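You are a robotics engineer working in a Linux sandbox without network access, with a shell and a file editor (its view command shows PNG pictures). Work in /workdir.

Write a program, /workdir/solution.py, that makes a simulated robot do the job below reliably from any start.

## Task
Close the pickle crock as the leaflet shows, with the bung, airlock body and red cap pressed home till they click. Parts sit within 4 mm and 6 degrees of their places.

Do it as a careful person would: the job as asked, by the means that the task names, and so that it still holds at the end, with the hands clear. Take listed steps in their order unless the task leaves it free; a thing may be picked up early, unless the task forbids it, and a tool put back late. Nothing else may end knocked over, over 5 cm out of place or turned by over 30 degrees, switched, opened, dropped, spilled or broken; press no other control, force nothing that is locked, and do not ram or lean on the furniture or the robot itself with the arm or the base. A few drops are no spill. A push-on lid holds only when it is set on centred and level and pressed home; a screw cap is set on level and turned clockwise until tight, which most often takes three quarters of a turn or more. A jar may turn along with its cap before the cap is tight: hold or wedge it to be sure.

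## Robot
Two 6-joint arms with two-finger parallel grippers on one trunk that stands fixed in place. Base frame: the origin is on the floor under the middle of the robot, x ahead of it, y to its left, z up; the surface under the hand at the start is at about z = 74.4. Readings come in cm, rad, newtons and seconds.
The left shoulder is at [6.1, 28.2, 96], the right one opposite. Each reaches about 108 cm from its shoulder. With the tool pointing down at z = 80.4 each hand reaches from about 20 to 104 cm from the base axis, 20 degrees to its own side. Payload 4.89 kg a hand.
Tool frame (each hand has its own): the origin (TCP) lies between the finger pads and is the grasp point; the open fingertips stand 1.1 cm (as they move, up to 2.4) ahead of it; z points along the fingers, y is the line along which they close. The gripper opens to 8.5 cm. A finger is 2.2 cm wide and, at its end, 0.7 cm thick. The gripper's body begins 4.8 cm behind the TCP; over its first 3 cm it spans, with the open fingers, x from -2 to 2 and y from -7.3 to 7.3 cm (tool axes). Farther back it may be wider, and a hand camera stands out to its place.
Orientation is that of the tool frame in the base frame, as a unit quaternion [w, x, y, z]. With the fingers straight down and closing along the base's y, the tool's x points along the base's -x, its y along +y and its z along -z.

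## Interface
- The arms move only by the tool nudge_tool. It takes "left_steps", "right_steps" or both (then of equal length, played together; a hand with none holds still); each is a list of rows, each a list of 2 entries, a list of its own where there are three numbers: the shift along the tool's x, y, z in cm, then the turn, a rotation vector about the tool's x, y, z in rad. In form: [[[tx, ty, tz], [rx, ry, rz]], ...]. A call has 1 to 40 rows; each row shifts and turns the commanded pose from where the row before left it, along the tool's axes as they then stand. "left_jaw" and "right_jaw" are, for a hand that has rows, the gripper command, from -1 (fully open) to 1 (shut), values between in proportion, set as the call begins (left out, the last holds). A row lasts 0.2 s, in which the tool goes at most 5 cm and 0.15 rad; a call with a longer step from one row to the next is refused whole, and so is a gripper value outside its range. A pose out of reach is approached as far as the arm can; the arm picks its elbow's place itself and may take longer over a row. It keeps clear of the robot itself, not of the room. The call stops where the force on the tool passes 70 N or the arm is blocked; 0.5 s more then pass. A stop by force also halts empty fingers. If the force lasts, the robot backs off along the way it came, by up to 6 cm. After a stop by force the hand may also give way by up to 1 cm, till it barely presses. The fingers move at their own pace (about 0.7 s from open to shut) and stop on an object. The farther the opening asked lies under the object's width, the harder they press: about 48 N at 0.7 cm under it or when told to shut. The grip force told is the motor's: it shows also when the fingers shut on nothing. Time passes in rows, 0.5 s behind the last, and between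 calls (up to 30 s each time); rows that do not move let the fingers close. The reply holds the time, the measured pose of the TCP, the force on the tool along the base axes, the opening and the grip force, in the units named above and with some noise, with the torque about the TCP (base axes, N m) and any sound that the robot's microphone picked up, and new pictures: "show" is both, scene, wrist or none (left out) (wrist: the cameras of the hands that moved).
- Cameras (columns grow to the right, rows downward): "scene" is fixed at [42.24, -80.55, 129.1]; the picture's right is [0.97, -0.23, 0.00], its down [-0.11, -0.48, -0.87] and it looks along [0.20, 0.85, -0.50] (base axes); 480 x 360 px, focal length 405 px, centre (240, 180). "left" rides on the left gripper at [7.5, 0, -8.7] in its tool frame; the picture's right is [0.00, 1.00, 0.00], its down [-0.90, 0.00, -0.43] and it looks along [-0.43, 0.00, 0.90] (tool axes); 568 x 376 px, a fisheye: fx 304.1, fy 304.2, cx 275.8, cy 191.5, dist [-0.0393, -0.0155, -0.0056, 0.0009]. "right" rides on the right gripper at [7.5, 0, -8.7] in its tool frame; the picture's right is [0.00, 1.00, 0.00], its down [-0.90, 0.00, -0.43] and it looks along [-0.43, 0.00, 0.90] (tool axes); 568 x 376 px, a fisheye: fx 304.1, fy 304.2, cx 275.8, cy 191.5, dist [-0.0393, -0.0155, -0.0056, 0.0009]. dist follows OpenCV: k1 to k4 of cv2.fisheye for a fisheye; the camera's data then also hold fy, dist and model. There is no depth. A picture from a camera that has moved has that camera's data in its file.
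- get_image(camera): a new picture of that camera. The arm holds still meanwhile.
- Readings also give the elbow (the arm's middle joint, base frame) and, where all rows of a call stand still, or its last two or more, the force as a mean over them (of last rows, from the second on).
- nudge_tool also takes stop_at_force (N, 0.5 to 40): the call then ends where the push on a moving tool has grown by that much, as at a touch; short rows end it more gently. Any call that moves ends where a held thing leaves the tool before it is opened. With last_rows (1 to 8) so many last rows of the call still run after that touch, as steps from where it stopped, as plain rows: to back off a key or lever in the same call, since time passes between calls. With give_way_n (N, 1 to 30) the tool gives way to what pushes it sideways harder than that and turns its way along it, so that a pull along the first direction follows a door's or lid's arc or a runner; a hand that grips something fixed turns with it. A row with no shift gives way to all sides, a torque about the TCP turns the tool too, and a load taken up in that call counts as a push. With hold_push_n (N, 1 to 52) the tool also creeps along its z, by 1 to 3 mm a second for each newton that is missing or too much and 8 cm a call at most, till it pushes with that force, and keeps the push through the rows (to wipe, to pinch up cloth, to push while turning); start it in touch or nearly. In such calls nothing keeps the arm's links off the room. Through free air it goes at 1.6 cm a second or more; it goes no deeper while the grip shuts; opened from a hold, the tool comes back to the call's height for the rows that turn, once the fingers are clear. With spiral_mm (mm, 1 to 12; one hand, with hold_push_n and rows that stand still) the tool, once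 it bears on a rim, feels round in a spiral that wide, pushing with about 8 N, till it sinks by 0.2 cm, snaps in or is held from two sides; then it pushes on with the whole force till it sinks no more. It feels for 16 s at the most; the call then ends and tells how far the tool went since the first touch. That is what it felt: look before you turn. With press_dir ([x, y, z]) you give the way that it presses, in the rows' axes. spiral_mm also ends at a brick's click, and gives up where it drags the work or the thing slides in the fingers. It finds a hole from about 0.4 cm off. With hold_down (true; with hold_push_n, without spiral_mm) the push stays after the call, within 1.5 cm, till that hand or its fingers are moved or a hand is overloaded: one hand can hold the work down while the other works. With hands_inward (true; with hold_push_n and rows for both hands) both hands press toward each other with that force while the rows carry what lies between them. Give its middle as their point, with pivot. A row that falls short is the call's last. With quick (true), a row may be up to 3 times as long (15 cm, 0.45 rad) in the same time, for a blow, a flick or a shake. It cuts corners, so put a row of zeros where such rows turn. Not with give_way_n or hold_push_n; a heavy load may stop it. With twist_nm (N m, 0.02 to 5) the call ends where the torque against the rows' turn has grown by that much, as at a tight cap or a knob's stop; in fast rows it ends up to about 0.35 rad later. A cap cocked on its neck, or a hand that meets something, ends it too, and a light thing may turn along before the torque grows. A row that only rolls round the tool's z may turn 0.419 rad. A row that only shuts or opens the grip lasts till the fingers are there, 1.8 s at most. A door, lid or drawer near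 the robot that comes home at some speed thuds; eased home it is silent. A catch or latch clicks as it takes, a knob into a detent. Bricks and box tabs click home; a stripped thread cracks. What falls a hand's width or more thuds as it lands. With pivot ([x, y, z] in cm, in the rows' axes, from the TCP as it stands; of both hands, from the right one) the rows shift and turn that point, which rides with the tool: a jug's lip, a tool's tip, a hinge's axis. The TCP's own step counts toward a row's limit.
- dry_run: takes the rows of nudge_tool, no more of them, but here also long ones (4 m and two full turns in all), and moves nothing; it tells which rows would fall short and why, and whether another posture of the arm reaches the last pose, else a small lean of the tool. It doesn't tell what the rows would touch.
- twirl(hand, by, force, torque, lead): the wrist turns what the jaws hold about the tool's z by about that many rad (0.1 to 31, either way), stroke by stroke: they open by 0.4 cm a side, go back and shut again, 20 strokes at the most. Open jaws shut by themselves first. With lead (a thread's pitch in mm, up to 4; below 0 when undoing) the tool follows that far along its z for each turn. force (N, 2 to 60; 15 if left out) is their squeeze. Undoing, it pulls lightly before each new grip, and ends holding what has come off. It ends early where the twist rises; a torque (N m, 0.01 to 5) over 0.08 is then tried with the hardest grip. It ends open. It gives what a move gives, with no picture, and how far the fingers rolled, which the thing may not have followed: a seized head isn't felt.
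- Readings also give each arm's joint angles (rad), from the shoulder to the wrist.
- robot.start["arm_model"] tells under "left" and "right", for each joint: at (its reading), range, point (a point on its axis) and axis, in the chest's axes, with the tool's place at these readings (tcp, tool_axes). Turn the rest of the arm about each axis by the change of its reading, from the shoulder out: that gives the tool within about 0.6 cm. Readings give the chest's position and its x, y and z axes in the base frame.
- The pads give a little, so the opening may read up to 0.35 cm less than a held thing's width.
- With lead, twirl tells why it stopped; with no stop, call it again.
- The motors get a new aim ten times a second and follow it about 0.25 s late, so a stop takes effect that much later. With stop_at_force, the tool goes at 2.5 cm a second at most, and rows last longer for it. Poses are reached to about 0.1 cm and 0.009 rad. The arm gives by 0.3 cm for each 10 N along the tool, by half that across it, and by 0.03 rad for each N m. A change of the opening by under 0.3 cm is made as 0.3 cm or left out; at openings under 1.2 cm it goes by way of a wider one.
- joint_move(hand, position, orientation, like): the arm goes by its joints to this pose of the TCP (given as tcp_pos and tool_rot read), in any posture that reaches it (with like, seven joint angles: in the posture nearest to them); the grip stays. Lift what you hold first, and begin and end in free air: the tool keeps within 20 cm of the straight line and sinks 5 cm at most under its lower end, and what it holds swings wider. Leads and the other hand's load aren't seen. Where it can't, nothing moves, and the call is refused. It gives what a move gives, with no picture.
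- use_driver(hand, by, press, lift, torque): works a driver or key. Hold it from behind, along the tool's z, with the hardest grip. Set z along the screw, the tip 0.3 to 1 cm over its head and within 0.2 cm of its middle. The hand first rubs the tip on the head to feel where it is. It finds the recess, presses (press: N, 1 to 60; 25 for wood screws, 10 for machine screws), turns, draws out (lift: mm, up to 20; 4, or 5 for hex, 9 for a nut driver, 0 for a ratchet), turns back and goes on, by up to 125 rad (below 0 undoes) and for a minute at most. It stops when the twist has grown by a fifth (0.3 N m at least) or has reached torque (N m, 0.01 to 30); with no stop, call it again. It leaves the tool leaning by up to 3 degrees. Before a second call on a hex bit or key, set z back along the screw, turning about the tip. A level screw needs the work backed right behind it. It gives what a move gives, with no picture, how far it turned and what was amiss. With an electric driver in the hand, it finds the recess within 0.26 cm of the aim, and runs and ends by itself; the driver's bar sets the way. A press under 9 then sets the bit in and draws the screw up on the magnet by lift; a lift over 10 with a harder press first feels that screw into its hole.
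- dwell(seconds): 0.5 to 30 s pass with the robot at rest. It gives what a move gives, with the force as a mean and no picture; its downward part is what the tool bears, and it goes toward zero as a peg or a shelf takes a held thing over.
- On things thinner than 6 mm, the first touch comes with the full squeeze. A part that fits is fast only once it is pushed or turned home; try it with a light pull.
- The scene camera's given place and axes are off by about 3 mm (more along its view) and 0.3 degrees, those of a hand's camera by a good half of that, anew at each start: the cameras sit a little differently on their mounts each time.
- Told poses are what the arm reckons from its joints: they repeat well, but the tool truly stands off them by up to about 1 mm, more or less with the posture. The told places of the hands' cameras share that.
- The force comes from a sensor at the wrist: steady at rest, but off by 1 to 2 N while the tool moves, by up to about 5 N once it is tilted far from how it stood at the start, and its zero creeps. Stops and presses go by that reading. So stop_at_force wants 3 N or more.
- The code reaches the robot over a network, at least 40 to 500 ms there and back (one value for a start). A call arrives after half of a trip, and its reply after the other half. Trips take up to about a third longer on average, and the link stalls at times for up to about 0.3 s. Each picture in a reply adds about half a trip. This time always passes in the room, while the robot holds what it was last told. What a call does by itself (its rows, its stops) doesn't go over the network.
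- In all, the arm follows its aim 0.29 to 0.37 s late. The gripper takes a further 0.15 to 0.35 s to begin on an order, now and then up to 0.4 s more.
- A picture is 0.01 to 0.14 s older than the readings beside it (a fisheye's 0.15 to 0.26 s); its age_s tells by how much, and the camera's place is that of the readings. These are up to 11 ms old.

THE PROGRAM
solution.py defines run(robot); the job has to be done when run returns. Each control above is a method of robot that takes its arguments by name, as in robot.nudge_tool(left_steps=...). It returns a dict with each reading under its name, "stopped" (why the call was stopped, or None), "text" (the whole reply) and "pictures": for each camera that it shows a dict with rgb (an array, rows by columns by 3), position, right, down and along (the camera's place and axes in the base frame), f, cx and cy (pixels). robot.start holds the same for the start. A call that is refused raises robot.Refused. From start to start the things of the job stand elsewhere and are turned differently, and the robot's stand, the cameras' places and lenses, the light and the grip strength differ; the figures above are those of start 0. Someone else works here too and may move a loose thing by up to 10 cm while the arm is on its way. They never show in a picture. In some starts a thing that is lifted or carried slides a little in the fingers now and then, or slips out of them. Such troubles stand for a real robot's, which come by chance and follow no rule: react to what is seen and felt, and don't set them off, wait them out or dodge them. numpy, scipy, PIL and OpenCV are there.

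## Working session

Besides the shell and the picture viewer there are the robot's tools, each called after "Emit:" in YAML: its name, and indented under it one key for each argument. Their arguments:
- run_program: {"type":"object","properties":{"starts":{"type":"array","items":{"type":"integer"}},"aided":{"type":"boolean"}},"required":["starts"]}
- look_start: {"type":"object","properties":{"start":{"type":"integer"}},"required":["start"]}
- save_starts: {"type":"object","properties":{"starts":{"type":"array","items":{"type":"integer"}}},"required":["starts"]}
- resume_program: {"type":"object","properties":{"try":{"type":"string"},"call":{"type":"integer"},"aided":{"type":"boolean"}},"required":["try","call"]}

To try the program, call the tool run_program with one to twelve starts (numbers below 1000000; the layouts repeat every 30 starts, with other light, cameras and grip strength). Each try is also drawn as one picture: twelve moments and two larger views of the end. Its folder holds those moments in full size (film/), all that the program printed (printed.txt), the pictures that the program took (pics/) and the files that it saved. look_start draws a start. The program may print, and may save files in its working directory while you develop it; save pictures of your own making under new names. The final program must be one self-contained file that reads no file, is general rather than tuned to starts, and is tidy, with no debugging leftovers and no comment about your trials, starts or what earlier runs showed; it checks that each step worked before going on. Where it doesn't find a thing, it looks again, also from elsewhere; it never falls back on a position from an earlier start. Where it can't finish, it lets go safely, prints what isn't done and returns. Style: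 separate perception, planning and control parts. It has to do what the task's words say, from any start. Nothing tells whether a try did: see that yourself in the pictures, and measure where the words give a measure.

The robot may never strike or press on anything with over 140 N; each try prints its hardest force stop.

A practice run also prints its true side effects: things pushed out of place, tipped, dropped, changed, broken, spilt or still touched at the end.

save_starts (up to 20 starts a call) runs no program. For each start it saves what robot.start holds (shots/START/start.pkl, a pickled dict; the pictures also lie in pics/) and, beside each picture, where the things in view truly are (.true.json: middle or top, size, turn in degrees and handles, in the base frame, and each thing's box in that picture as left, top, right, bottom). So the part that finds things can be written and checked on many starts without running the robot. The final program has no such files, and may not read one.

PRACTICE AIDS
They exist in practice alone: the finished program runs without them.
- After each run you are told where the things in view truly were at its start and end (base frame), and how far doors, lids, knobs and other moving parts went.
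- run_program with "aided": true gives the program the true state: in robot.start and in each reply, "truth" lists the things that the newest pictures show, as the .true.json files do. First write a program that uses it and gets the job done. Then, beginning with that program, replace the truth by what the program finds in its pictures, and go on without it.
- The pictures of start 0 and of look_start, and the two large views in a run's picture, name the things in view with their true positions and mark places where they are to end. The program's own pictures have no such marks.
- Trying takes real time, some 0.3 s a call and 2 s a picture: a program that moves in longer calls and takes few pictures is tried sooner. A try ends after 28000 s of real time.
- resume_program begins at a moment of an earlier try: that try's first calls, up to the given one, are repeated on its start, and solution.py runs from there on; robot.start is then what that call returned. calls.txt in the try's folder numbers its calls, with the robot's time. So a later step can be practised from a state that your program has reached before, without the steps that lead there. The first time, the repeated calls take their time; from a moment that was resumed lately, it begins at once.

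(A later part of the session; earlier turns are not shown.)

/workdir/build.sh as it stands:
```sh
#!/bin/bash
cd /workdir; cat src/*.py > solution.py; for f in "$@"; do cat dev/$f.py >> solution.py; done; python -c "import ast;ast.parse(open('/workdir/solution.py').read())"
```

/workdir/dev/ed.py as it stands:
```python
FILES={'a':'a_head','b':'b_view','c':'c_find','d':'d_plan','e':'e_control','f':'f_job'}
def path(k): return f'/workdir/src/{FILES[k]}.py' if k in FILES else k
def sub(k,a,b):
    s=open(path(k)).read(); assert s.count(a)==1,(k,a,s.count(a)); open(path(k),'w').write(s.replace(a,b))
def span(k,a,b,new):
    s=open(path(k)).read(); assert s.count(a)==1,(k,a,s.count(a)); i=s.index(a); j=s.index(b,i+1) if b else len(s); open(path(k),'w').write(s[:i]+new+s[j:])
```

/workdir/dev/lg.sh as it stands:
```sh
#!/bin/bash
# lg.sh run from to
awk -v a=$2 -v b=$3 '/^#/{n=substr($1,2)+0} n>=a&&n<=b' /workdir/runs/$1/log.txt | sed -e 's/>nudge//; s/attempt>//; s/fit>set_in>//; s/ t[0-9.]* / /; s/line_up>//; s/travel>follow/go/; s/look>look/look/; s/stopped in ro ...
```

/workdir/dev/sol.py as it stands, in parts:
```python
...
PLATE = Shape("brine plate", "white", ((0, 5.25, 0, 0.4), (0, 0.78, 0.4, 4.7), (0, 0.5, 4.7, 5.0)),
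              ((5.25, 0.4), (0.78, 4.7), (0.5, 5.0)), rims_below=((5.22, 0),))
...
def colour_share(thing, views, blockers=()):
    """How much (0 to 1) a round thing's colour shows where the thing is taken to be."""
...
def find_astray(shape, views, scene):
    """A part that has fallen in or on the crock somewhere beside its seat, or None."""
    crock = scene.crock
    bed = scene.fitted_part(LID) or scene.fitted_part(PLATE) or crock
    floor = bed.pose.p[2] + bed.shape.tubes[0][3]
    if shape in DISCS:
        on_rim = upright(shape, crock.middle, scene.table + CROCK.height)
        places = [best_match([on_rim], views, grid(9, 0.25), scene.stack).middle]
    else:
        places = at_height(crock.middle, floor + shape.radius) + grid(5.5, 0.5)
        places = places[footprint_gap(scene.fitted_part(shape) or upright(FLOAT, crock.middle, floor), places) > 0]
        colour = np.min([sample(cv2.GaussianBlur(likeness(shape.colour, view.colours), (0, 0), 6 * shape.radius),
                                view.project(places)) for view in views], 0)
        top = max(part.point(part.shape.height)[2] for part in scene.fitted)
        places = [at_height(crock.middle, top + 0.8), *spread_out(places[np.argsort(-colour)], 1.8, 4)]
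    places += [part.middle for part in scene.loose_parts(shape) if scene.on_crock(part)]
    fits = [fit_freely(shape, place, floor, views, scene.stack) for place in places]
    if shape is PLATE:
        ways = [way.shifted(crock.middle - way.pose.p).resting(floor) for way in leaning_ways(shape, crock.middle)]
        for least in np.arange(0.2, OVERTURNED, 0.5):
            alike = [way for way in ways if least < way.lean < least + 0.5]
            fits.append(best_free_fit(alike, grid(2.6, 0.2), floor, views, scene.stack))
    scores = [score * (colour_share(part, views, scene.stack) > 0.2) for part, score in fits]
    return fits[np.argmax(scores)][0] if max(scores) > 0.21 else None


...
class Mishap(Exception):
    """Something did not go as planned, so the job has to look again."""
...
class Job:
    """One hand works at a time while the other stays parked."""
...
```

```bash
cd /workdir && cat > /tmp/e.py <<'E'
from ed import *
sub('c','score * (colour_share(part, views, scene.stack) > 0.2) for','score * (shape is PLATE or colour_share(part, views, scene.stack) > 0.2) for')
E
dev/py /tmp/e.py; cat > dev/pres.py <<'E'

# dev: resume with the plate lying in the crock
STEPS=STEPS[:1]
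_att=Job.attempt; _A=[]
def _a(self,step,untouched):
    if not _A:
        _A.append(1); self.left_on_crock=True; raise Mishap('resumed')
    return _att(self,step,untouched)
Job.attempt=_a
E
./build.sh wrap pres; dev/lg.sh 038_start840002 12 22; sed -n 1,30p runs/038_start840002/calls.txt | cut -c1-80 | tail -14
```

```text
#12 l go n11 [77.69, -4.63, 96.6] F [-0.6, 0.5, -0.5] w 1.6 51.9 
#13 l look n2 [77.7, -4.6, 96.6] F [-1.0, 0.2, -0.3] w 1.6 51.8 
 in_hand brine plate@[77.66 -4.58 94.16] lean0 moved[ 0.1 0. -0.15] sc0.52
!!! INJECT plate drop
#14 l _c n1 [77.7, -4.6, 96.61] F [-0.8, 0.3, 0.3] w 3.14 0.0 
!!! Looking again: the brine plate slipped out of the fingers.
#15 l again>look_at>go n2 [75.65, -3.45, 97.07] F [-0.1, -0.2, 0.0] w 8.51 0.0 
#16 l again>look_at>look n2 [75.65, -3.45, 97.07] F [0.1, -0.3, -0.4] w 8.51 0.2 
#17 l again>look_at>go n14 [75.63, -3.47, 97.06] F [-0.3, -0.1, 0.6] w 8.51 0.1 
#18 l again>look_at>look n2 [75.63, -3.47, 97.06] F [-0.2, -0.1, 0.3] w 8.51 0.0 
 near crock@[75.61 -3.42 80.38] lean0 moved[0. 0.01 0.14] sc0.50
 on_crock None 
 astray None
#19 l again>park>go n19 [35.08, 38.99, 110.06] F [-0.2, -0.2, 0.3] w 8.51 0.2 
#20 l again>find_on_table>survey>move_together n11 [72.11, 38.99, 108.05] F [-0.5, -0.2, -0.3] w 8.51 0.0 
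#21 l again>find_on_table>survey>move_together n8 [72.06, 14.01, 107.96] F [-0.3, -0.2, -0.2] w 8.51 0.0 
#22 l again>find_on_table>survey>move_together n9 [46.04, 13.95, 108.09] F [-0.3, -0.6, 0.1] w 8.51 0.0 
17 46.9 s nudge_tool
18 48.1 s nudge_tool
19 77.3 s nudge_tool
20 80.4 s nudge_tool
21 83.0 s nudge_tool
22 85.8 s nudge_tool
23 88.4 s nudge_tool
24 90.4 s nudge_tool
25 99.2 s nudge_tool
26 100.4 s nudge_tool
27 107.7 s nudge_tool
28 113.1 s nudge_tool
29 114.3 s nudge_tool
30 123.7 s nudge_tool
```

Emit:
resume_program:
  try: "038_start840002"
  call: 19

```text
start 840002: the program ran to its end; ended at 91 s after 5 calls; force stops 0; side effects: none; picture: runs/039_start840002/film.png
truly, at the start (base frame, cm): pickle crock middle [75.6, -3.5, 80.4], turned -83.0 degrees; brine plate middle [59.5, 12.9, 75.6], turned -107.0 degrees; crock weight middle [53.2, 27.0, 73.9], turned 130.0 degrees; crock weight middle [95.1, 14.6, 73.9], turned -88.0 degrees; crock gasket middle [79.2, 21.6, 73.5], turned -120.0 degrees; crock lid middle [75.3, -22.6, 74.5], turned -99.0 degrees; airlock float middle [41.3, -15.9, 74.7], turned 136.0 degrees; rubber bung middle [51.1, 3.9, 74.3], turned 110.0 degrees; airlock body middle [76.4, -34.7, 74.8], turned -6.0 degrees; airlock cap middle [42.1, -33.6, 73.8], turned 19.0 degrees; airlock holder middle [63.4, -33.9, 74.3], turned -99.0 degrees; crock leaflet middle [98.5, -16.6, 86.3], turned -98.0 degrees
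truly, at the end (base frame, cm): pickle crock middle [75.6, -3.5, 80.4], turned -83.0 degrees; brine plate middle [73.2, -1.9, 85.6], turned -122.0 degrees; crock weight middle [53.2, 27.0, 73.9], turned 130.0 degrees; crock weight middle [95.1, 14.6, 73.9], turned -88.0 degrees; crock gasket middle [79.2, 21.6, 73.5], turned -120.0 degrees; crock lid middle [75.3, -22.6, 74.5], turned -99.0 degrees; airlock float middle [41.3, -15.9, 74.7], turned 136.0 degrees; rubber bung middle [51.1, 3.9, 74.3], turned 110.0 degrees; airlock body middle [76.4, -34.7, 74.8], turned -6.0 degrees; airlock cap middle [42.1, -33.6, 73.8], turned 19.0 degrees
[#5] Traceback (most recent call last):
  File "solution.py", line 2196, in run
    try: j.run()
         ~~~~~^^
  File "solution.py", line 2125, in run
    while self.steps and self.do(self.steps[0]):
                         ~~~~~~~^^^^^^^^^^^^^^^
  File "solution.py", line 2113, in do
    self.survey([self.robot.start])
    ~~~~~~~~~~~^^^^^^^^^^^^^^^^^^^^
  File "solution.py", line 1826, in survey
    hand.mount = hand.mount or find_mount([reply["pictures"][hand.side] for reply in replies])
                                           ~~~~~~~~~~~~~~~~~^^^^^^^^^^^
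KeyError: 'left'
```

Emit:
resume_program:
  try: "037_start840012"
  call: 20

```text
start 840012: the program ran to its end; ended at 86 s after 5 calls; force stops 0; side effects: none; picture: runs/040_start840012/film.png
truly, at the start (base frame, cm): pickle crock middle [83.5, -18.2, 81.8], turned 78.0 degrees; brine plate middle [51.9, 11.3, 77.0], turned 36.0 degrees; crock weight middle [78.4, 18.7, 75.3], turned 166.0 degrees; crock weight middle [94.9, 13.8, 75.3], turned -125.0 degrees; crock gasket middle [78.9, 1.8, 74.9], turned -81.0 degrees; crock lid middle [81.5, -35.1, 75.9], turned -106.0 degrees; airlock float middle [70.5, -22.5, 76.1], turned -68.0 degrees; rubber bung middle [56.2, -25.8, 75.7], turned -177.0 degrees; airlock body middle [70.3, -12.2, 76.2], turned -45.0 degrees; airlock cap middle [44.2, -37.1, 75.2], turned 156.0 degrees; airlock holder middle [66.7, -44.3, 75.7], turned -105.0 degrees
truly, at the end (base frame, cm): pickle crock middle [83.5, -18.2, 81.8], turned 78.0 degrees; brine plate middle [80.8, -19.1, 87.2], turned -70.0 degrees; crock weight middle [78.4, 18.7, 75.3], turned 166.0 degrees; crock weight middle [94.9, 13.8, 75.3], turned -125.0 degrees; crock gasket middle [78.9, 1.8, 74.9], turned -81.0 degrees; crock lid middle [81.5, -35.1, 75.9], turned -106.0 degrees; airlock float middle [70.5, -22.5, 76.1], turned -68.0 degrees; rubber bung middle [56.2, -25.8, 75.7], turned -177.0 degrees; airlock body middle [70.3, -12.2, 76.2], turned -45.0 degrees; airlock cap middle [44.2, -37.1, 75.2], turned 156.0 degrees
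[#5] Traceback (most recent call last):
  File "solution.py", line 2196, in run
    try: j.run()
         ~~~~~^^
  File "solution.py", line 2125, in run
    while self.steps and self.do(self.steps[0]):
                         ~~~~~~~^^^^^^^^^^^^^^^
  File "solution.py", line 2113, in do
    self.survey([self.robot.start])
    ~~~~~~~~~~~^^^^^^^^^^^^^^^^^^^^
  File "solution.py", line 1826, in survey
    hand.mount = hand.mount or find_mount([reply["pictures"][hand.side] for reply in replies])
                                           ~~~~~~~~~~~~~~~~~^^^^^^^^^^^
KeyError: 'left'
```

```bash
cd /workdir && cat >> dev/pres.py <<'E'
_sv=Job.survey
Job.survey=lambda self,replies=(): _sv(self)
E
./build.sh wrap pres
```

```text
(no output)
```

Emit:
resume_program:
  try: "038_start840002"
  call: 19

```text
start 840002: the program ran to its end; ended at 250 s after 44 calls; force stops 0; side effects: none; picture: runs/041_start840002/film.png
truly, at the start (base frame, cm): pickle crock middle [75.6, -3.5, 80.4], turned -83.0 degrees; brine plate middle [59.5, 12.9, 75.6], turned -107.0 degrees; crock weight middle [53.2, 27.0, 73.9], turned 130.0 degrees; crock weight middle [95.1, 14.6, 73.9], turned -88.0 degrees; crock gasket middle [79.2, 21.6, 73.5], turned -120.0 degrees; crock lid middle [75.3, -22.6, 74.5], turned -99.0 degrees; airlock float middle [41.3, -15.9, 74.7], turned 136.0 degrees; rubber bung middle [51.1, 3.9, 74.3], turned 110.0 degrees; airlock body middle [76.4, -34.7, 74.8], turned -6.0 degrees; airlock cap middle [42.1, -33.6, 73.8], turned 19.0 degrees; airlock holder middle [63.4, -33.9, 74.3], turned -99.0 degrees; crock leaflet middle [98.5, -16.6, 86.3], turned -98.0 degrees
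truly, at the end (base frame, cm): pickle crock middle [75.6, -3.5, 80.4], turned -83.0 degrees; brine plate middle [75.6, -3.5, 83.1], turned 159.0 degrees; crock weight middle [53.2, 27.0, 73.9], turned 130.0 degrees; crock weight middle [95.1, 14.6, 73.9], turned -88.0 degrees; crock gasket middle [79.2, 21.6, 73.5], turned -120.0 degrees; crock lid middle [75.3, -22.6, 74.5], turned -99.0 degrees; airlock float middle [41.3, -15.9, 74.7], turned 136.0 degrees; rubber bung middle [51.1, 3.8, 74.3], turned 107.0 degrees; airlock body middle [76.4, -34.7, 74.8], turned -6.0 degrees; airlock cap middle [42.1, -33.6, 73.8], turned 19.0 degrees
[#5] resumed.
[#44] The crock is closed.
```

Emit:
resume_program:
  try: "037_start840012"
  call: 20

```text
start 840012: the program ran to its end; ended at 226 s after 43 calls; force stops 0; side effects: none; picture: runs/042_start840012/film.png
truly, at the start (base frame, cm): pickle crock middle [83.5, -18.2, 81.8], turned 78.0 degrees; brine plate middle [51.9, 11.3, 77.0], turned 36.0 degrees; crock weight middle [78.4, 18.7, 75.3], turned 166.0 degrees; crock weight middle [94.9, 13.8, 75.3], turned -125.0 degrees; crock gasket middle [78.9, 1.8, 74.9], turned -81.0 degrees; crock lid middle [81.5, -35.1, 75.9], turned -106.0 degrees; airlock float middle [70.5, -22.5, 76.1], turned -68.0 degrees; rubber bung middle [56.2, -25.8, 75.7], turned -177.0 degrees; airlock body middle [70.3, -12.2, 76.2], turned -45.0 degrees; airlock cap middle [44.2, -37.1, 75.2], turned 156.0 degrees; airlock holder middle [66.7, -44.3, 75.7], turned -105.0 degrees
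truly, at the end (base frame, cm): pickle crock middle [83.5, -18.2, 81.8], turned 78.0 degrees; brine plate middle [83.6, -18.2, 84.5], turned 128.0 degrees; crock weight middle [78.4, 18.7, 75.3], turned 166.0 degrees; crock weight middle [94.9, 13.8, 75.3], turned -125.0 degrees; crock gasket middle [78.9, 1.8, 74.9], turned -81.0 degrees; crock lid middle [81.5, -35.1, 75.9], turned -106.0 degrees; airlock float middle [70.5, -22.5, 76.1], turned -68.0 degrees; rubber bung middle [56.2, -25.8, 75.7], turned -177.0 degrees; airlock body middle [70.3, -12.2, 76.2], turned -45.0 degrees; airlock cap middle [44.2, -37.1, 75.2], turned 156.0 degrees
[#5] resumed.
[#43] The crock is closed.
```

```bash
cd /workdir && cat > dev/f1.py <<'E'
SALT=3
FAULTS={'plate':['flip']}
E
./build.sh wrap inject f1 first
```

```text
(no output)
```

Emit:
run_program:
  starts: [840010,840011,840013,840014,840016,840018]

```text
start 840010: the program ran to its end; ended at 162 s after 44 calls; force stops 0; side effects: none; picture: runs/043_start840010/film.png
truly, at the start (base frame, cm): pickle crock middle [63.0, 14.2, 81.8], turned 108.0 degrees; brine plate middle [71.3, 33.1, 77.0], turned 92.0 degrees; crock weight middle [76.7, 49.5, 75.3], turned 62.0 degrees; crock weight middle [52.3, 42.5, 75.3], turned 161.0 degrees; crock gasket middle [87.0, 36.3, 74.9], turned -80.0 degrees; crock lid middle [85.8, 17.5, 75.9], turned 177.0 degrees; airlock float middle [72.1, 4.3, 76.1], turned 36.0 degrees; rubber bung middle [87.7, 0.5, 75.7], turned 18.0 degrees; airlock body middle [82.4, -23.9, 76.3], turned -164.0 degrees; airlock cap middle [100.7, -0.9, 75.2], turned -72.0 degrees
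truly, at the end (base frame, cm): pickle crock middle [63.0, 14.2, 81.8], turned 108.0 degrees; brine plate middle [63.0, 14.2, 84.5], turned -104.0 degrees; crock weight middle [76.7, 49.5, 75.3], turned 62.0 degrees; crock weight middle [52.3, 42.5, 75.3], turned 161.0 degrees; crock gasket middle [87.0, 36.3, 74.9], turned -80.0 degrees; crock lid middle [85.8, 17.5, 75.9], turned 177.0 degrees; airlock float middle [72.1, 4.3, 76.1], turned 36.0 degrees; rubber bung middle [87.7, 0.5, 75.7], turned 18.0 degrees; airlock body middle [82.4, -23.9, 76.3], turned -164.0 degrees; airlock cap middle [100.7, -0.9, 75.2], turned -72.0 degrees
[#11] INJECT flip plate
[#13] the brine plate slipped out of the fingers.
[#44] Not done: first weight, second weight, gasket, lid, bung, airlock body, float, red cap.

start 840011: the program ran to its end; ended at 156 s after 44 calls; force stops 0; side effects: none; picture: runs/043_start840011/film.png
truly, at the start (base frame, cm): pickle crock middle [57.2, 0.2, 81.7], turned -23.0 degrees; brine plate middle [65.6, 16.9, 76.9], turned 140.0 degrees; crock weight middle [90.4, 27.7, 75.3], turned -2.0 degrees; crock weight middle [81.4, 31.4, 75.3], turned 129.0 degrees; crock gasket middle [84.6, 10.8, 74.9], turned -102.0 degrees; crock lid middle [81.1, -27.5, 75.9], turned -3.0 degrees; airlock float middle [71.6, -4.8, 76.0], turned 23.0 degrees; rubber bung middle [84.8, -4.7, 75.7], turned 74.0 degrees; airlock body middle [60.9, -24.8, 76.2], turned -85.0 degrees; airlock cap middle [69.0, -13.3, 75.1], turned 131.0 degrees; airlock holder middle [66.3, -34.5, 75.6], turned -103.0 degrees
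truly, at the end (base frame, cm): pickle crock middle [57.2, 0.2, 81.7], turned -23.0 degrees; brine plate middle [57.2, 0.2, 84.4], turned -64.0 degrees; crock weight middle [90.4, 27.7, 75.3], turned -2.0 degrees; crock weight middle [81.4, 31.4, 75.3], turned 129.0 degrees; crock gasket middle [84.6, 10.8, 74.9], turned -102.0 degrees; crock lid middle [81.1, -27.5, 75.9], turned -3.0 degrees; airlock float middle [71.6, -4.8, 76.0], turned 23.0 degrees; rubber bung middle [84.8, -4.7, 75.7], turned 74.0 degrees; airlock body middle [60.9, -24.8, 76.2], turned -85.0 degrees; airlock cap middle [69.0, -13.3, 75.1], turned 131.0 degrees
[#11] INJECT flip plate
[#13] the brine plate slipped out of the fingers.
[#44] Not done: first weight, second weight, gasket, lid, bung, airlock body, float, red cap.

start 840013: the program ran to its end; ended at 222 s after 56 calls; force stops 0; side effects: none; picture: runs/043_start840013/film.png
truly, at the start (base frame, cm): pickle crock middle [55.3, 5.0, 80.7], turned -25.0 degrees; brine plate middle [64.7, 25.3, 75.9], turned -172.0 degrees; crock weight middle [72.3, 8.1, 74.2], turned 2.0 degrees; crock weight middle [94.9, 34.8, 74.2], turned 28.0 degrees; crock gasket middle [84.9, 19.7, 73.8], turned 164.0 degrees; crock lid middle [84.7, -0.1, 74.8], turned 150.0 degrees; airlock float middle [58.0, -32.1, 75.0], turned -130.0 degrees; rubber bung middle [58.9, -22.7, 74.6], turned 44.0 degrees; airlock body middle [59.9, -14.5, 75.2], turned -52.0 degrees; airlock cap middle [80.6, -17.1, 74.1], turned -27.0 degrees; airlock holder middle [66.8, -25.0, 74.6], turned -102.0 degrees
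truly, at the end (base frame, cm): pickle crock middle [55.3, 5.0, 80.7], turned -25.0 degrees; brine plate middle [55.3, 5.0, 83.4], turned 169.0 degrees; crock weight middle [72.3, 8.1, 74.2], turned 2.0 degrees; crock weight middle [94.9, 34.8, 74.2], turned 28.0 degrees; crock gasket middle [84.9, 19.7, 73.8], turned 164.0 degrees; crock lid middle [84.7, -0.1, 74.8], turned 150.0 degrees; airlock float middle [58.0, -32.1, 75.0], turned -130.0 degrees; rubber bung middle [58.9, -22.7, 74.6], turned 44.0 degrees; airlock body middle [59.9, -14.5, 75.2], turned -52.0 degrees; airlock cap middle [80.6, -17.1, 74.1], turned -27.0 degrees
[#7] the brine plate is no longer where it was seen.
[#23] INJECT flip plate
[#25] the brine plate slipped out of the fingers.
[#56] Not done: first weight, second weight, gasket, lid, bung, airlock body, float, red cap.

start 840014: the program ran to its end; ended at 202 s after 44 calls; force stops 0; side effects: none; picture: runs/043_start840014/film.png
truly, at the start (base frame, cm): pickle crock middle [53.1, 4.3, 82.0], turned -65.0 degrees; brine plate middle [61.4, 25.5, 77.2], turned -25.0 degrees; crock weight middle [57.3, 39.5, 75.6], turned -102.0 degrees; crock weight middle [68.2, 40.4, 75.6], turned -48.0 degrees; crock gasket middle [82.0, 17.1, 75.2], turned -70.0 degrees; crock lid middle [88.6, -18.3, 76.2], turned -170.0 degrees; airlock float middle [65.3, -15.1, 76.3], turned -87.0 degrees; rubber bung middle [91.7, 1.1, 76.0], turned -101.0 degrees; airlock body middle [78.7, 4.8, 76.5], turned 101.0 degrees; airlock cap middle [70.4, -7.9, 75.4], turned -32.0 degrees; airlock holder middle [77.2, -24.3, 75.9], turned -81.0 degrees
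truly, at the end (base frame, cm): pickle crock middle [53.1, 4.3, 82.0], turned -65.0 degrees; brine plate middle [53.2, 4.3, 84.7], turned 46.0 degrees; crock weight middle [57.3, 39.5, 75.6], turned -102.0 degrees; crock weight middle [68.2, 40.4, 75.6], turned -48.0 degrees; crock gasket middle [82.0, 17.1, 75.2], turned -70.0 degrees; crock lid middle [88.6, -18.3, 76.2], turned -170.0 degrees; airlock float middle [65.3, -15.1, 76.3], turned -87.0 degrees; rubber bung middle [91.7, 1.1, 76.0], turned -101.0 degrees; airlock body middle [78.7, 4.8, 76.5], turned 101.0 degrees; airlock cap middle [70.4, -7.9, 75.4], turned -32.0 degrees
[#11] INJECT flip plate
[#13] the brine plate slipped out of the fingers.
[#44] Not done: first weight, second weight, gasket, lid, bung, airlock body, float, red cap.

start 840016: the program ran to its end; ended at 65 s after 22 calls; force stops 0; side effects: none; picture: runs/043_start840016/film.png
truly, at the start (base frame, cm): pickle crock middle [61.5, 8.4, 80.6], turned -115.0 degrees; brine plate middle [83.2, 5.2, 75.8], turned -90.0 degrees; crock weight middle [63.1, 31.6, 74.1], turned -51.0 degrees; crock weight middle [90.2, 31.5, 74.1], turned 77.0 degrees; crock gasket middle [84.1, 19.9, 73.7], turned -97.0 degrees; crock lid middle [74.1, -12.5, 74.7], turned -8.0 degrees; airlock float middle [51.4, -7.4, 74.9], turned 145.0 degrees; rubber bung middle [40.0, -19.3, 74.5], turned 15.0 degrees; airlock body middle [57.1, -27.7, 75.0], turned -49.0 degrees; airlock cap middle [60.3, -10.3, 74.0], turned -54.0 degrees; airlock holder middle [68.2, -29.5, 74.5], turned -96.0 degrees
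truly, at the end (base frame, cm): pickle crock middle [61.5, 8.4, 80.6], turned -115.0 degrees; brine plate middle [61.6, 8.3, 83.3], turned -90.0 degrees; crock weight middle [63.1, 31.6, 74.1], turned -51.0 degrees; crock weight middle [90.2, 31.5, 74.1], turned 77.0 degrees; crock gasket middle [84.1, 19.9, 73.7], turned -97.0 degrees; crock lid middle [74.1, -12.5, 74.7], turned -8.0 degrees; airlock float middle [51.4, -7.4, 74.9], turned 145.0 degrees; rubber bung middle [40.0, -19.3, 74.5], turned 15.0 degrees; airlock body middle [57.1, -27.7, 75.0], turned -49.0 degrees; airlock cap middle [60.3, -10.3, 74.0], turned -54.0 degrees
[#11] INJECT flip plate
[#22] Not done: first weight, second weight, gasket, lid, bung, airlock body, float, red cap.

start 840018: the program ran to its end; ended at 222 s after 52 calls; force stops 0; side effects: none; picture: runs/043_start840018/film.png
truly, at the start (base frame, cm): pickle crock middle [74.2, 13.8, 81.7], turned 97.0 degrees; brine plate middle [52.4, 15.6, 76.9], turned -75.0 degrees; crock weight middle [62.8, 55.9, 75.2], turned 113.0 degrees; crock weight middle [57.3, 36.4, 75.2], turned 1.0 degrees; crock gasket middle [71.5, 40.0, 74.8], turned -6.0 degrees; crock lid middle [83.5, -1.2, 75.8], turned -81.0 degrees; airlock float middle [65.3, -17.3, 76.0], turned 11.0 degrees; rubber bung middle [61.9, 18.0, 75.6], turned 21.0 degrees; airlock body middle [88.0, -15.3, 76.1], turned -10.0 degrees; airlock cap middle [52.6, -1.7, 75.1], turned 31.0 degrees; airlock holder middle [75.6, -15.6, 75.6], turned -81.0 degrees
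truly, at the end (base frame, cm): pickle crock middle [74.2, 13.8, 81.7], turned 97.0 degrees; brine plate middle [74.1, 13.8, 84.4], turned -172.0 degrees; crock weight middle [62.8, 55.9, 75.2], turned 113.0 degrees; crock weight middle [57.3, 36.5, 75.2], turned 1.0 degrees; crock gasket middle [71.5, 40.0, 74.8], turned -6.0 degrees; crock lid middle [83.5, -1.2, 75.8], turned -81.0 degrees; airlock float middle [65.3, -17.3, 76.0], turned 11.0 degrees; rubber bung middle [61.9, 18.0, 75.6], turned 21.0 degrees; airlock body middle [88.0, -15.3, 76.1], turned -10.0 degrees; airlock cap middle [52.6, -1.7, 75.1], turned 31.0 degrees
[#11] INJECT flip plate
[#13] the brine plate slipped out of the fingers.
[#52] Not done: first weight, second weight, gasket, lid, bung, airlock body, float, red cap.
```

```bash
cd /workdir && ./build.sh && python /tmp/u.py | grep -v "default never\|__init__"; awk 'length>120' solution.py; wc -l solution.py; grep -n "print(\|open(\|pickle\|truth\|INJECT" solution.py; grep -n "#" solution.py; cp solution.py dev/final_candidate3.py
```

```text
undefined {'mishap', 'refusal'}
[]
2141 solution.py
1:"""Close the pickle crock: plate, two weights, gasket, lid, bung, airlock body, float, cap.
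2120:                print(f"Looking again: {mishap}.")
2133:            print(f"Not cleared away: {mishap}.")
2135:            print("Not done: " + ", ".join(step.name for step in self.steps) + ".")
2137:            print("The crock is closed.")
15:# ======================================================================================
16:# Model: geometry helpers, the gripper and the parts
17:# ======================================================================================
103:    rims_below: tuple = ()  # circles that show from underneath only
146:OVERTURNED = 2.37  # the lean of the plate when it rests on its rim and the tip of its stem
155:# The worktop's origin is the middle of its front edge; walls rise just beyond its left and back edges.
159:# The outline of the open fingers as the hand camera sees it, in the tool frame.
220:# ======================================================================================
221:# Perception: cameras, edge fitting and finding things on the table
222:# ======================================================================================
1010:# ======================================================================================
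1011:# Planning: the leaflet's steps, reach and clearance, grasps and routes
1012:# ======================================================================================
1038:    guide: Shape          # what it goes into or onto
1039:    clear: float          # above all that is already in the crock
1040:    entered: float        # below all that a badly aimed part could catch on
1041:    release: float        # as far down as the fingers can take it
1042:    home: float           # where it ends
1043:    most_tilt: float = 0  # how far the tool may lean from the vertical while setting it in
1061:RIM_LEAN, RIM_RELEASE = 0.77, 6.5  # lean and opening at which a plate held by its rim is let go
1062:CAP_RELEASES = ((1.0, 0.7), (0.7, 4.9))  # lean and height at which an upturned cap is let go to right it
1315:    stopover: Thing = None   # where it is set down, to be taken anew
1316:    makeshift: bool = False  # whether it is just pinched as it lies
1317:    by_rim: bool = False     # whether the fingers slide over its rim
1564:# ======================================================================================
1565:# Control: moving a hand, gripping, feeling and pressing
1566:# ======================================================================================
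1775:# ======================================================================================
1776:# The job: the leaflet's steps in their order, each checked and retried
1777:# ======================================================================================
1797:    # ---- getting about
1817:    # ---- looking
1892:    # ---- handling
2050:    # ---- the course of the job
```

Emit:
run_program:
  starts: [900000,900001,900002,900003,900004,900005,900006,900007,900008,900009]

```text
start 900000: the program ran to its end; ended at 458 s after 202 calls; force stops 0; side effects: none; picture: runs/044_start900000/film.png
truly, at the start (base frame, cm): pickle crock middle [73.4, 6.4, 80.7], turned 102.0 degrees; brine plate middle [75.8, 41.9, 75.9], turned -27.0 degrees; crock weight middle [56.4, 11.5, 74.2], turned -165.0 degrees; crock weight middle [54.2, 39.7, 74.2], turned 55.0 degrees; crock gasket middle [87.7, 27.5, 73.8], turned -81.0 degrees; crock lid middle [90.4, -8.4, 74.8], turned 19.0 degrees; airlock float middle [101.3, -18.3, 75.0], turned 44.0 degrees; rubber bung middle [86.0, 4.9, 74.6], turned 62.0 degrees; airlock body middle [62.5, -14.5, 75.1], turned -142.0 degrees; airlock cap middle [74.5, -31.1, 74.1], turned 16.0 degrees; airlock holder middle [87.7, -23.9, 74.6], turned -79.0 degrees
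truly, at the end (base frame, cm): pickle crock middle [73.4, 6.4, 80.7], turned 102.0 degrees; crock lid middle [73.5, 6.5, 88.7], turned 34.0 degrees; rubber bung middle [73.5, 6.5, 90.2], turned 60.0 degrees; airlock body middle [73.5, 6.5, 93.1], turned -136.0 degrees; airlock cap middle [73.5, 6.5, 96.5], turned 46.0 degrees
The crock is closed.

start 900001: the program ran to its end; ended at 456 s after 185 calls; force stops 0; side effects: none; picture: runs/044_start900001/film.png
truly, at the start (base frame, cm): pickle crock middle [82.8, 29.0, 81.8], turned -90.0 degrees; brine plate middle [59.7, 16.4, 77.0], turned 105.0 degrees; crock weight middle [66.3, 63.6, 75.3], turned 137.0 degrees; crock weight middle [48.3, 38.7, 75.3], turned -89.0 degrees; crock gasket middle [74.1, 48.8, 74.9], turned -75.0 degrees; crock lid middle [94.6, 12.2, 75.9], turned -70.0 degrees; airlock float middle [80.4, 5.4, 76.1], turned 178.0 degrees; rubber bung middle [95.1, 39.8, 75.7], turned -57.0 degrees; airlock body middle [72.4, 11.3, 76.3], turned -127.0 degrees; airlock cap middle [68.3, -11.1, 75.2], turned -180.0 degrees
truly, at the end (base frame, cm): pickle crock middle [82.8, 29.0, 81.8], turned -90.0 degrees; crock gasket middle [82.8, 29.1, 87.9], turned -89.0 degrees; crock lid middle [82.9, 28.9, 89.8], turned -9.0 degrees; airlock float middle [82.8, 28.8, 95.4], turned -169.0 degrees; rubber bung middle [82.9, 28.9, 91.3], turned -43.0 degrees; airlock body middle [82.9, 28.9, 94.2], turned -167.0 degrees; airlock cap middle [82.9, 28.9, 97.6], turned -150.0 degrees
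Looking again: the fingers did not get hold of the lid.
The crock is closed.

start 900002: the program ran to its end; ended at 530 s after 196 calls; force stops 0; side effects: none; picture: runs/044_start900002/film.png
truly, at the start (base frame, cm): pickle crock middle [75.6, -3.5, 82.1], turned -83.0 degrees; brine plate middle [59.5, 12.9, 77.3], turned -107.0 degrees; crock weight middle [53.2, 27.0, 75.6], turned 130.0 degrees; crock weight middle [95.1, 14.6, 75.6], turned -88.0 degrees; crock gasket middle [79.2, 21.6, 75.2], turned -120.0 degrees; crock lid middle [75.3, -22.6, 76.2], turned -99.0 degrees; airlock float middle [41.3, -15.9, 76.4], turned 136.0 degrees; rubber bung middle [51.1, 3.8, 76.0], turned 110.0 degrees; airlock body middle [76.4, -34.8, 76.5], turned -6.0 degrees; airlock cap middle [42.1, -33.6, 75.5], turned 19.0 degrees; airlock holder middle [63.4, -33.9, 76.0], turned -99.0 degrees; crock leaflet middle [98.5, -16.6, 88.1], turned -98.0 degrees
truly, at the end (base frame, cm): pickle crock middle [75.6, -3.5, 82.1], turned -83.0 degrees; brine plate middle [75.5, -3.6, 84.8], turned -77.0 degrees; crock weight middle [75.4, -3.7, 85.3], turned 100.0 degrees; crock weight middle [75.5, -3.6, 83.6], turned -104.0 degrees; crock gasket middle [75.5, -3.3, 88.2], turned -136.0 degrees; crock lid middle [75.7, -3.4, 90.1], turned -84.0 degrees; airlock float middle [75.6, -3.5, 95.7], turned 133.0 degrees; rubber bung middle [75.7, -3.4, 91.6], turned 93.0 degrees; airlock body middle [75.7, -3.4, 94.5], turned -152.0 degrees; airlock cap middle [75.7, -3.4, 97.9], turned 49.0 degrees; airlock holder middle [63.4, -33.9, 76.0], turned -99.0 degrees
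Looking again: the brine plate is no longer where it was seen.
The crock is closed.

start 900003: the program ran to its end; ended at 464 s after 199 calls; force stops 0; side effects: none; picture: runs/044_start900003/film.png
truly, at the start (base frame, cm): pickle crock middle [67.9, 0.3, 80.9], turned 163.0 degrees; brine plate middle [64.5, 21.0, 76.1], turned -135.0 degrees; crock weight middle [64.3, 35.4, 74.5], turned -16.0 degrees; crock weight middle [87.8, 39.3, 74.5], turned -133.0 degrees; crock gasket middle [84.6, 21.9, 74.1], turned 110.0 degrees; crock lid middle [90.6, -15.7, 75.1], turned -169.0 degrees; airlock float middle [54.0, -25.7, 75.2], turned -63.0 degrees; rubber bung middle [90.1, -27.1, 74.9], turned 69.0 degrees; airlock body middle [87.0, 3.9, 75.4], turned -160.0 degrees; airlock cap middle [51.3, -9.8, 74.3], turned 6.0 degrees; airlock holder middle [80.5, -28.8, 74.8], turned -88.0 degrees
truly, at the end (base frame, cm): pickle crock middle [67.9, 0.3, 80.9], turned 163.0 degrees; crock gasket middle [67.9, 0.5, 87.1], turned 94.0 degrees; crock lid middle [68.0, 0.3, 89.0], turned -154.0 degrees; airlock float middle [67.9, 0.5, 94.5], turned -35.0 degrees; rubber bung middle [68.0, 0.3, 90.5], turned 99.0 degrees; airlock body middle [68.0, 0.3, 93.3], turned 167.0 degrees; airlock cap middle [68.0, 0.3, 96.7], turned 21.0 degrees
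Looking again: the fingers did not get hold of the brine plate.
The crock is closed.

start 900004: the program ran to its end; ended at 469 s after 187 calls; force stops 0; side effects: none; picture: runs/044_start900004/film.png
truly, at the start (base frame, cm): pickle crock middle [66.9, -12.3, 81.2], turned -99.0 degrees; brine plate middle [58.9, 7.4, 76.4], turned 16.0 degrees; crock weight middle [89.8, 15.1, 74.8], turned 67.0 degrees; crock weight middle [67.0, 19.7, 74.8], turned 14.0 degrees; crock gasket middle [88.4, 1.4, 74.4], turned -101.0 degrees; crock lid middle [81.9, -46.3, 75.4], turned -5.0 degrees; airlock float middle [52.2, -12.5, 75.5], turned -23.0 degrees; rubber bung middle [55.0, -40.0, 75.2], turned 24.0 degrees; airlock body middle [77.4, -25.4, 75.7], turned 179.0 degrees; airlock cap middle [57.9, -25.9, 74.6], turned -18.0 degrees; airlock holder middle [68.0, -45.0, 75.1], turned -99.0 degrees
truly, at the end (base frame, cm): pickle crock middle [66.9, -12.3, 81.2], turned -99.0 degrees; brine plate middle [67.0, -12.3, 83.9], turned 1.0 degrees; crock weight middle [67.0, -12.2, 84.5], turned 52.0 degrees; crock weight middle [67.0, -12.3, 82.8], turned -2.0 degrees; crock gasket middle [66.9, -12.1, 87.4], turned -131.0 degrees; crock lid middle [66.8, -12.3, 89.3], turned 26.0 degrees; airlock float middle [67.0, -12.2, 94.9], turned -49.0 degrees; rubber bung middle [66.8, -12.3, 90.8], turned 55.0 degrees; airlock body middle [66.8, -12.3, 93.7], turned -151.0 degrees; airlock cap middle [66.9, -12.2, 97.1], turned -2.0 degrees
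Looking again: the brine plate is no longer where it was seen.
The crock is closed.

start 900005: the program ran to its end; ended at 409 s after 171 calls; force stops 0; side effects: none; picture: runs/044_start900005/film.png
truly, at the start (base frame, cm): pickle crock middle [66.2, -10.8, 81.9], turned 107.0 degrees; brine plate middle [67.1, 14.9, 77.1], turned -49.0 degrees; crock weight middle [58.0, 27.8, 75.4], turned 64.0 degrees; crock weight middle [70.0, 43.8, 75.4], turned 165.0 degrees; crock gasket middle [85.7, 27.6, 75.0], turned 25.0 degrees; crock lid middle [89.9, -15.3, 76.0], turned -79.0 degrees; airlock float middle [79.9, 14.0, 76.2], turned 107.0 degrees; rubber bung middle [62.0, -23.9, 75.8], turned 102.0 degrees; airlock body middle [92.7, -30.5, 76.3], turned 62.0 degrees; airlock cap middle [68.7, -42.8, 75.3], turned 116.0 degrees; airlock holder middle [82.1, -29.0, 75.8], turned -84.0 degrees
truly, at the end (base frame, cm): pickle crock middle [66.2, -10.8, 81.9], turned 107.0 degrees; crock gasket middle [66.3, -10.6, 88.0], turned -4.0 degrees; crock lid middle [66.4, -10.8, 89.9], turned -79.0 degrees; airlock float middle [66.4, -10.7, 95.5], turned 89.0 degrees; rubber bung middle [66.4, -10.8, 91.4], turned 88.0 degrees; airlock body middle [66.4, -10.8, 94.3], turned -31.0 degrees; airlock cap middle [66.4, -10.8, 97.7], turned 146.0 degrees
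The crock is closed.

start 900006: the program ran to its end; ended at 592 s after 225 calls; force stops 0; side effects: none; picture: runs/044_start900006/film.png
truly, at the start (base frame, cm): pickle crock middle [58.1, -20.5, 80.5], turned -108.0 degrees; brine plate middle [57.7, 3.6, 75.7], turned 106.0 degrees; crock weight middle [71.1, -6.3, 74.1], turned -100.0 degrees; crock weight middle [74.1, 9.1, 74.1], turned 79.0 degrees; crock gasket middle [88.0, -0.3, 73.7], turned 87.0 degrees; crock lid middle [80.2, -39.4, 74.7], turned -101.0 degrees; airlock float middle [71.7, -20.1, 74.8], turned -129.0 degrees; rubber bung middle [63.8, -59.6, 74.5], turned 111.0 degrees; airlock body middle [81.3, -26.9, 75.0], turned 90.0 degrees; airlock cap middle [51.4, -43.7, 73.9], turned -1.0 degrees; airlock holder middle [67.8, -50.1, 74.4], turned -101.0 degrees
truly, at the end (base frame, cm): pickle crock middle [58.1, -20.5, 80.5], turned -108.0 degrees; crock gasket middle [58.2, -20.4, 86.7], turned 57.0 degrees; crock lid middle [58.1, -20.5, 88.6], turned -69.0 degrees; airlock float middle [58.2, -20.5, 94.1], turned -21.0 degrees; rubber bung middle [58.1, -20.5, 90.1], turned -156.0 degrees; airlock body middle [58.1, -20.5, 92.9], turned 59.0 degrees; airlock cap middle [58.1, -20.5, 96.3], turned 29.0 degrees
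Looking again: the brine plate is no longer where it was seen.
Looking again: the brine plate slipped out of the fingers.
Looking again: the weight slipped out of the fingers.
The crock is closed.

start 900007: the program ran to its end; ended at 494 s after 182 calls; force stops 0; side effects: none; picture: runs/044_start900007/film.png
truly, at the start (base frame, cm): pickle crock middle [78.1, 20.7, 80.4], turned -77.0 degrees; brine plate middle [67.1, 39.6, 75.6], turned -74.0 degrees; crock weight middle [52.0, 27.1, 73.9], turned 78.0 degrees; crock weight middle [61.4, 52.8, 73.9], turned -139.0 degrees; crock gasket middle [82.7, 42.7, 73.5], turned 16.0 degrees; crock lid middle [88.0, 3.6, 74.5], turned -158.0 degrees; airlock float middle [58.2, 3.7, 74.7], turned -74.0 degrees; rubber bung middle [72.6, 31.3, 74.3], turned -167.0 degrees; airlock body middle [62.9, -13.4, 74.9], turned 157.0 degrees; airlock cap middle [65.9, 12.5, 73.8], turned 151.0 degrees
truly, at the end (base frame, cm): pickle crock middle [78.1, 20.7, 80.4], turned -77.0 degrees; crock gasket middle [78.1, 20.8, 86.5], turned 1.0 degrees; crock lid middle [78.2, 20.8, 88.4], turned -143.0 degrees; airlock float middle [78.2, 20.7, 94.0], turned -42.0 degrees; rubber bung middle [78.2, 20.8, 89.9], turned -165.0 degrees; airlock body middle [78.2, 20.8, 92.8], turned -137.0 degrees; airlock cap middle [78.2, 20.8, 96.2], turned 76.0 degrees
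The crock is closed.

start 900008: the program ran to its end; ended at 420 s after 180 calls; force stops 0; side effects: none; picture: runs/044_start900008/film.png
truly, at the start (base frame, cm): pickle crock middle [74.0, -11.5, 81.9], turned 6.0 degrees; brine plate middle [62.6, 14.6, 77.1], turned -54.0 degrees; crock weight middle [58.9, -2.1, 75.4], turned -18.0 degrees; crock weight middle [81.0, 29.1, 75.4], turned -142.0 degrees; crock gasket middle [83.3, 11.8, 75.0], turned -87.0 degrees; crock lid middle [88.3, -44.5, 76.0], turned -31.0 degrees; airlock float middle [57.1, -10.2, 76.2], turned 56.0 degrees; rubber bung middle [71.6, -51.9, 75.8], turned -30.0 degrees; airlock body middle [87.3, -26.8, 76.3], turned -57.0 degrees; airlock cap middle [49.6, -18.3, 75.3], turned -151.0 degrees; airlock holder middle [71.2, -39.8, 75.8], turned -97.0 degrees
truly, at the end (base frame, cm): pickle crock middle [74.0, -11.5, 81.9], turned 6.0 degrees; crock lid middle [74.1, -11.5, 89.9], turned -1.0 degrees; airlock float middle [74.2, -11.5, 95.5], turned 59.0 degrees; rubber bung middle [74.1, -11.5, 91.4], turned 0.0 degrees; airlock body middle [74.1, -11.5, 94.3], turned -65.0 degrees; airlock cap middle [74.1, -11.5, 97.7], turned -152.0 degrees
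Looking again: the airlock body is no longer where it was seen.
The crock is closed.

start 900009: the program ran to its end; ended at 497 s after 185 calls; force stops 0; side effects: none; picture: runs/044_start900009/film.png
truly, at the start (base frame, cm): pickle crock middle [71.6, 3.4, 81.3], turned 176.0 degrees; brine plate middle [49.8, 11.9, 76.5], turned 47.0 degrees; crock weight middle [49.9, 34.2, 74.8], turned 5.0 degrees; crock weight middle [77.9, 42.5, 74.8], turned 109.0 degrees; crock gasket middle [80.6, 20.8, 74.4], turned -86.0 degrees; crock lid middle [84.6, -14.5, 75.4], turned -88.0 degrees; airlock float middle [62.9, -25.7, 75.6], turned 79.0 degrees; rubber bung middle [83.8, 6.4, 75.2], turned 156.0 degrees; airlock body middle [54.4, -29.2, 75.7], turned 52.0 degrees; airlock cap middle [54.4, -0.4, 74.7], turned -46.0 degrees; airlock holder middle [72.5, -26.4, 75.2], turned -90.0 degrees
truly, at the end (base frame, cm): pickle crock middle [71.6, 3.4, 81.3], turned 176.0 degrees; crock lid middle [71.6, 3.4, 89.3], turned -74.0 degrees; airlock float middle [71.6, 3.3, 94.9], turned 110.0 degrees; rubber bung middle [71.6, 3.4, 90.8], turned -176.0 degrees; airlock body middle [71.6, 3.4, 93.7], turned -46.0 degrees; airlock cap middle [71.6, 3.4, 97.1], turned -46.0 degrees
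The crock is closed.
```

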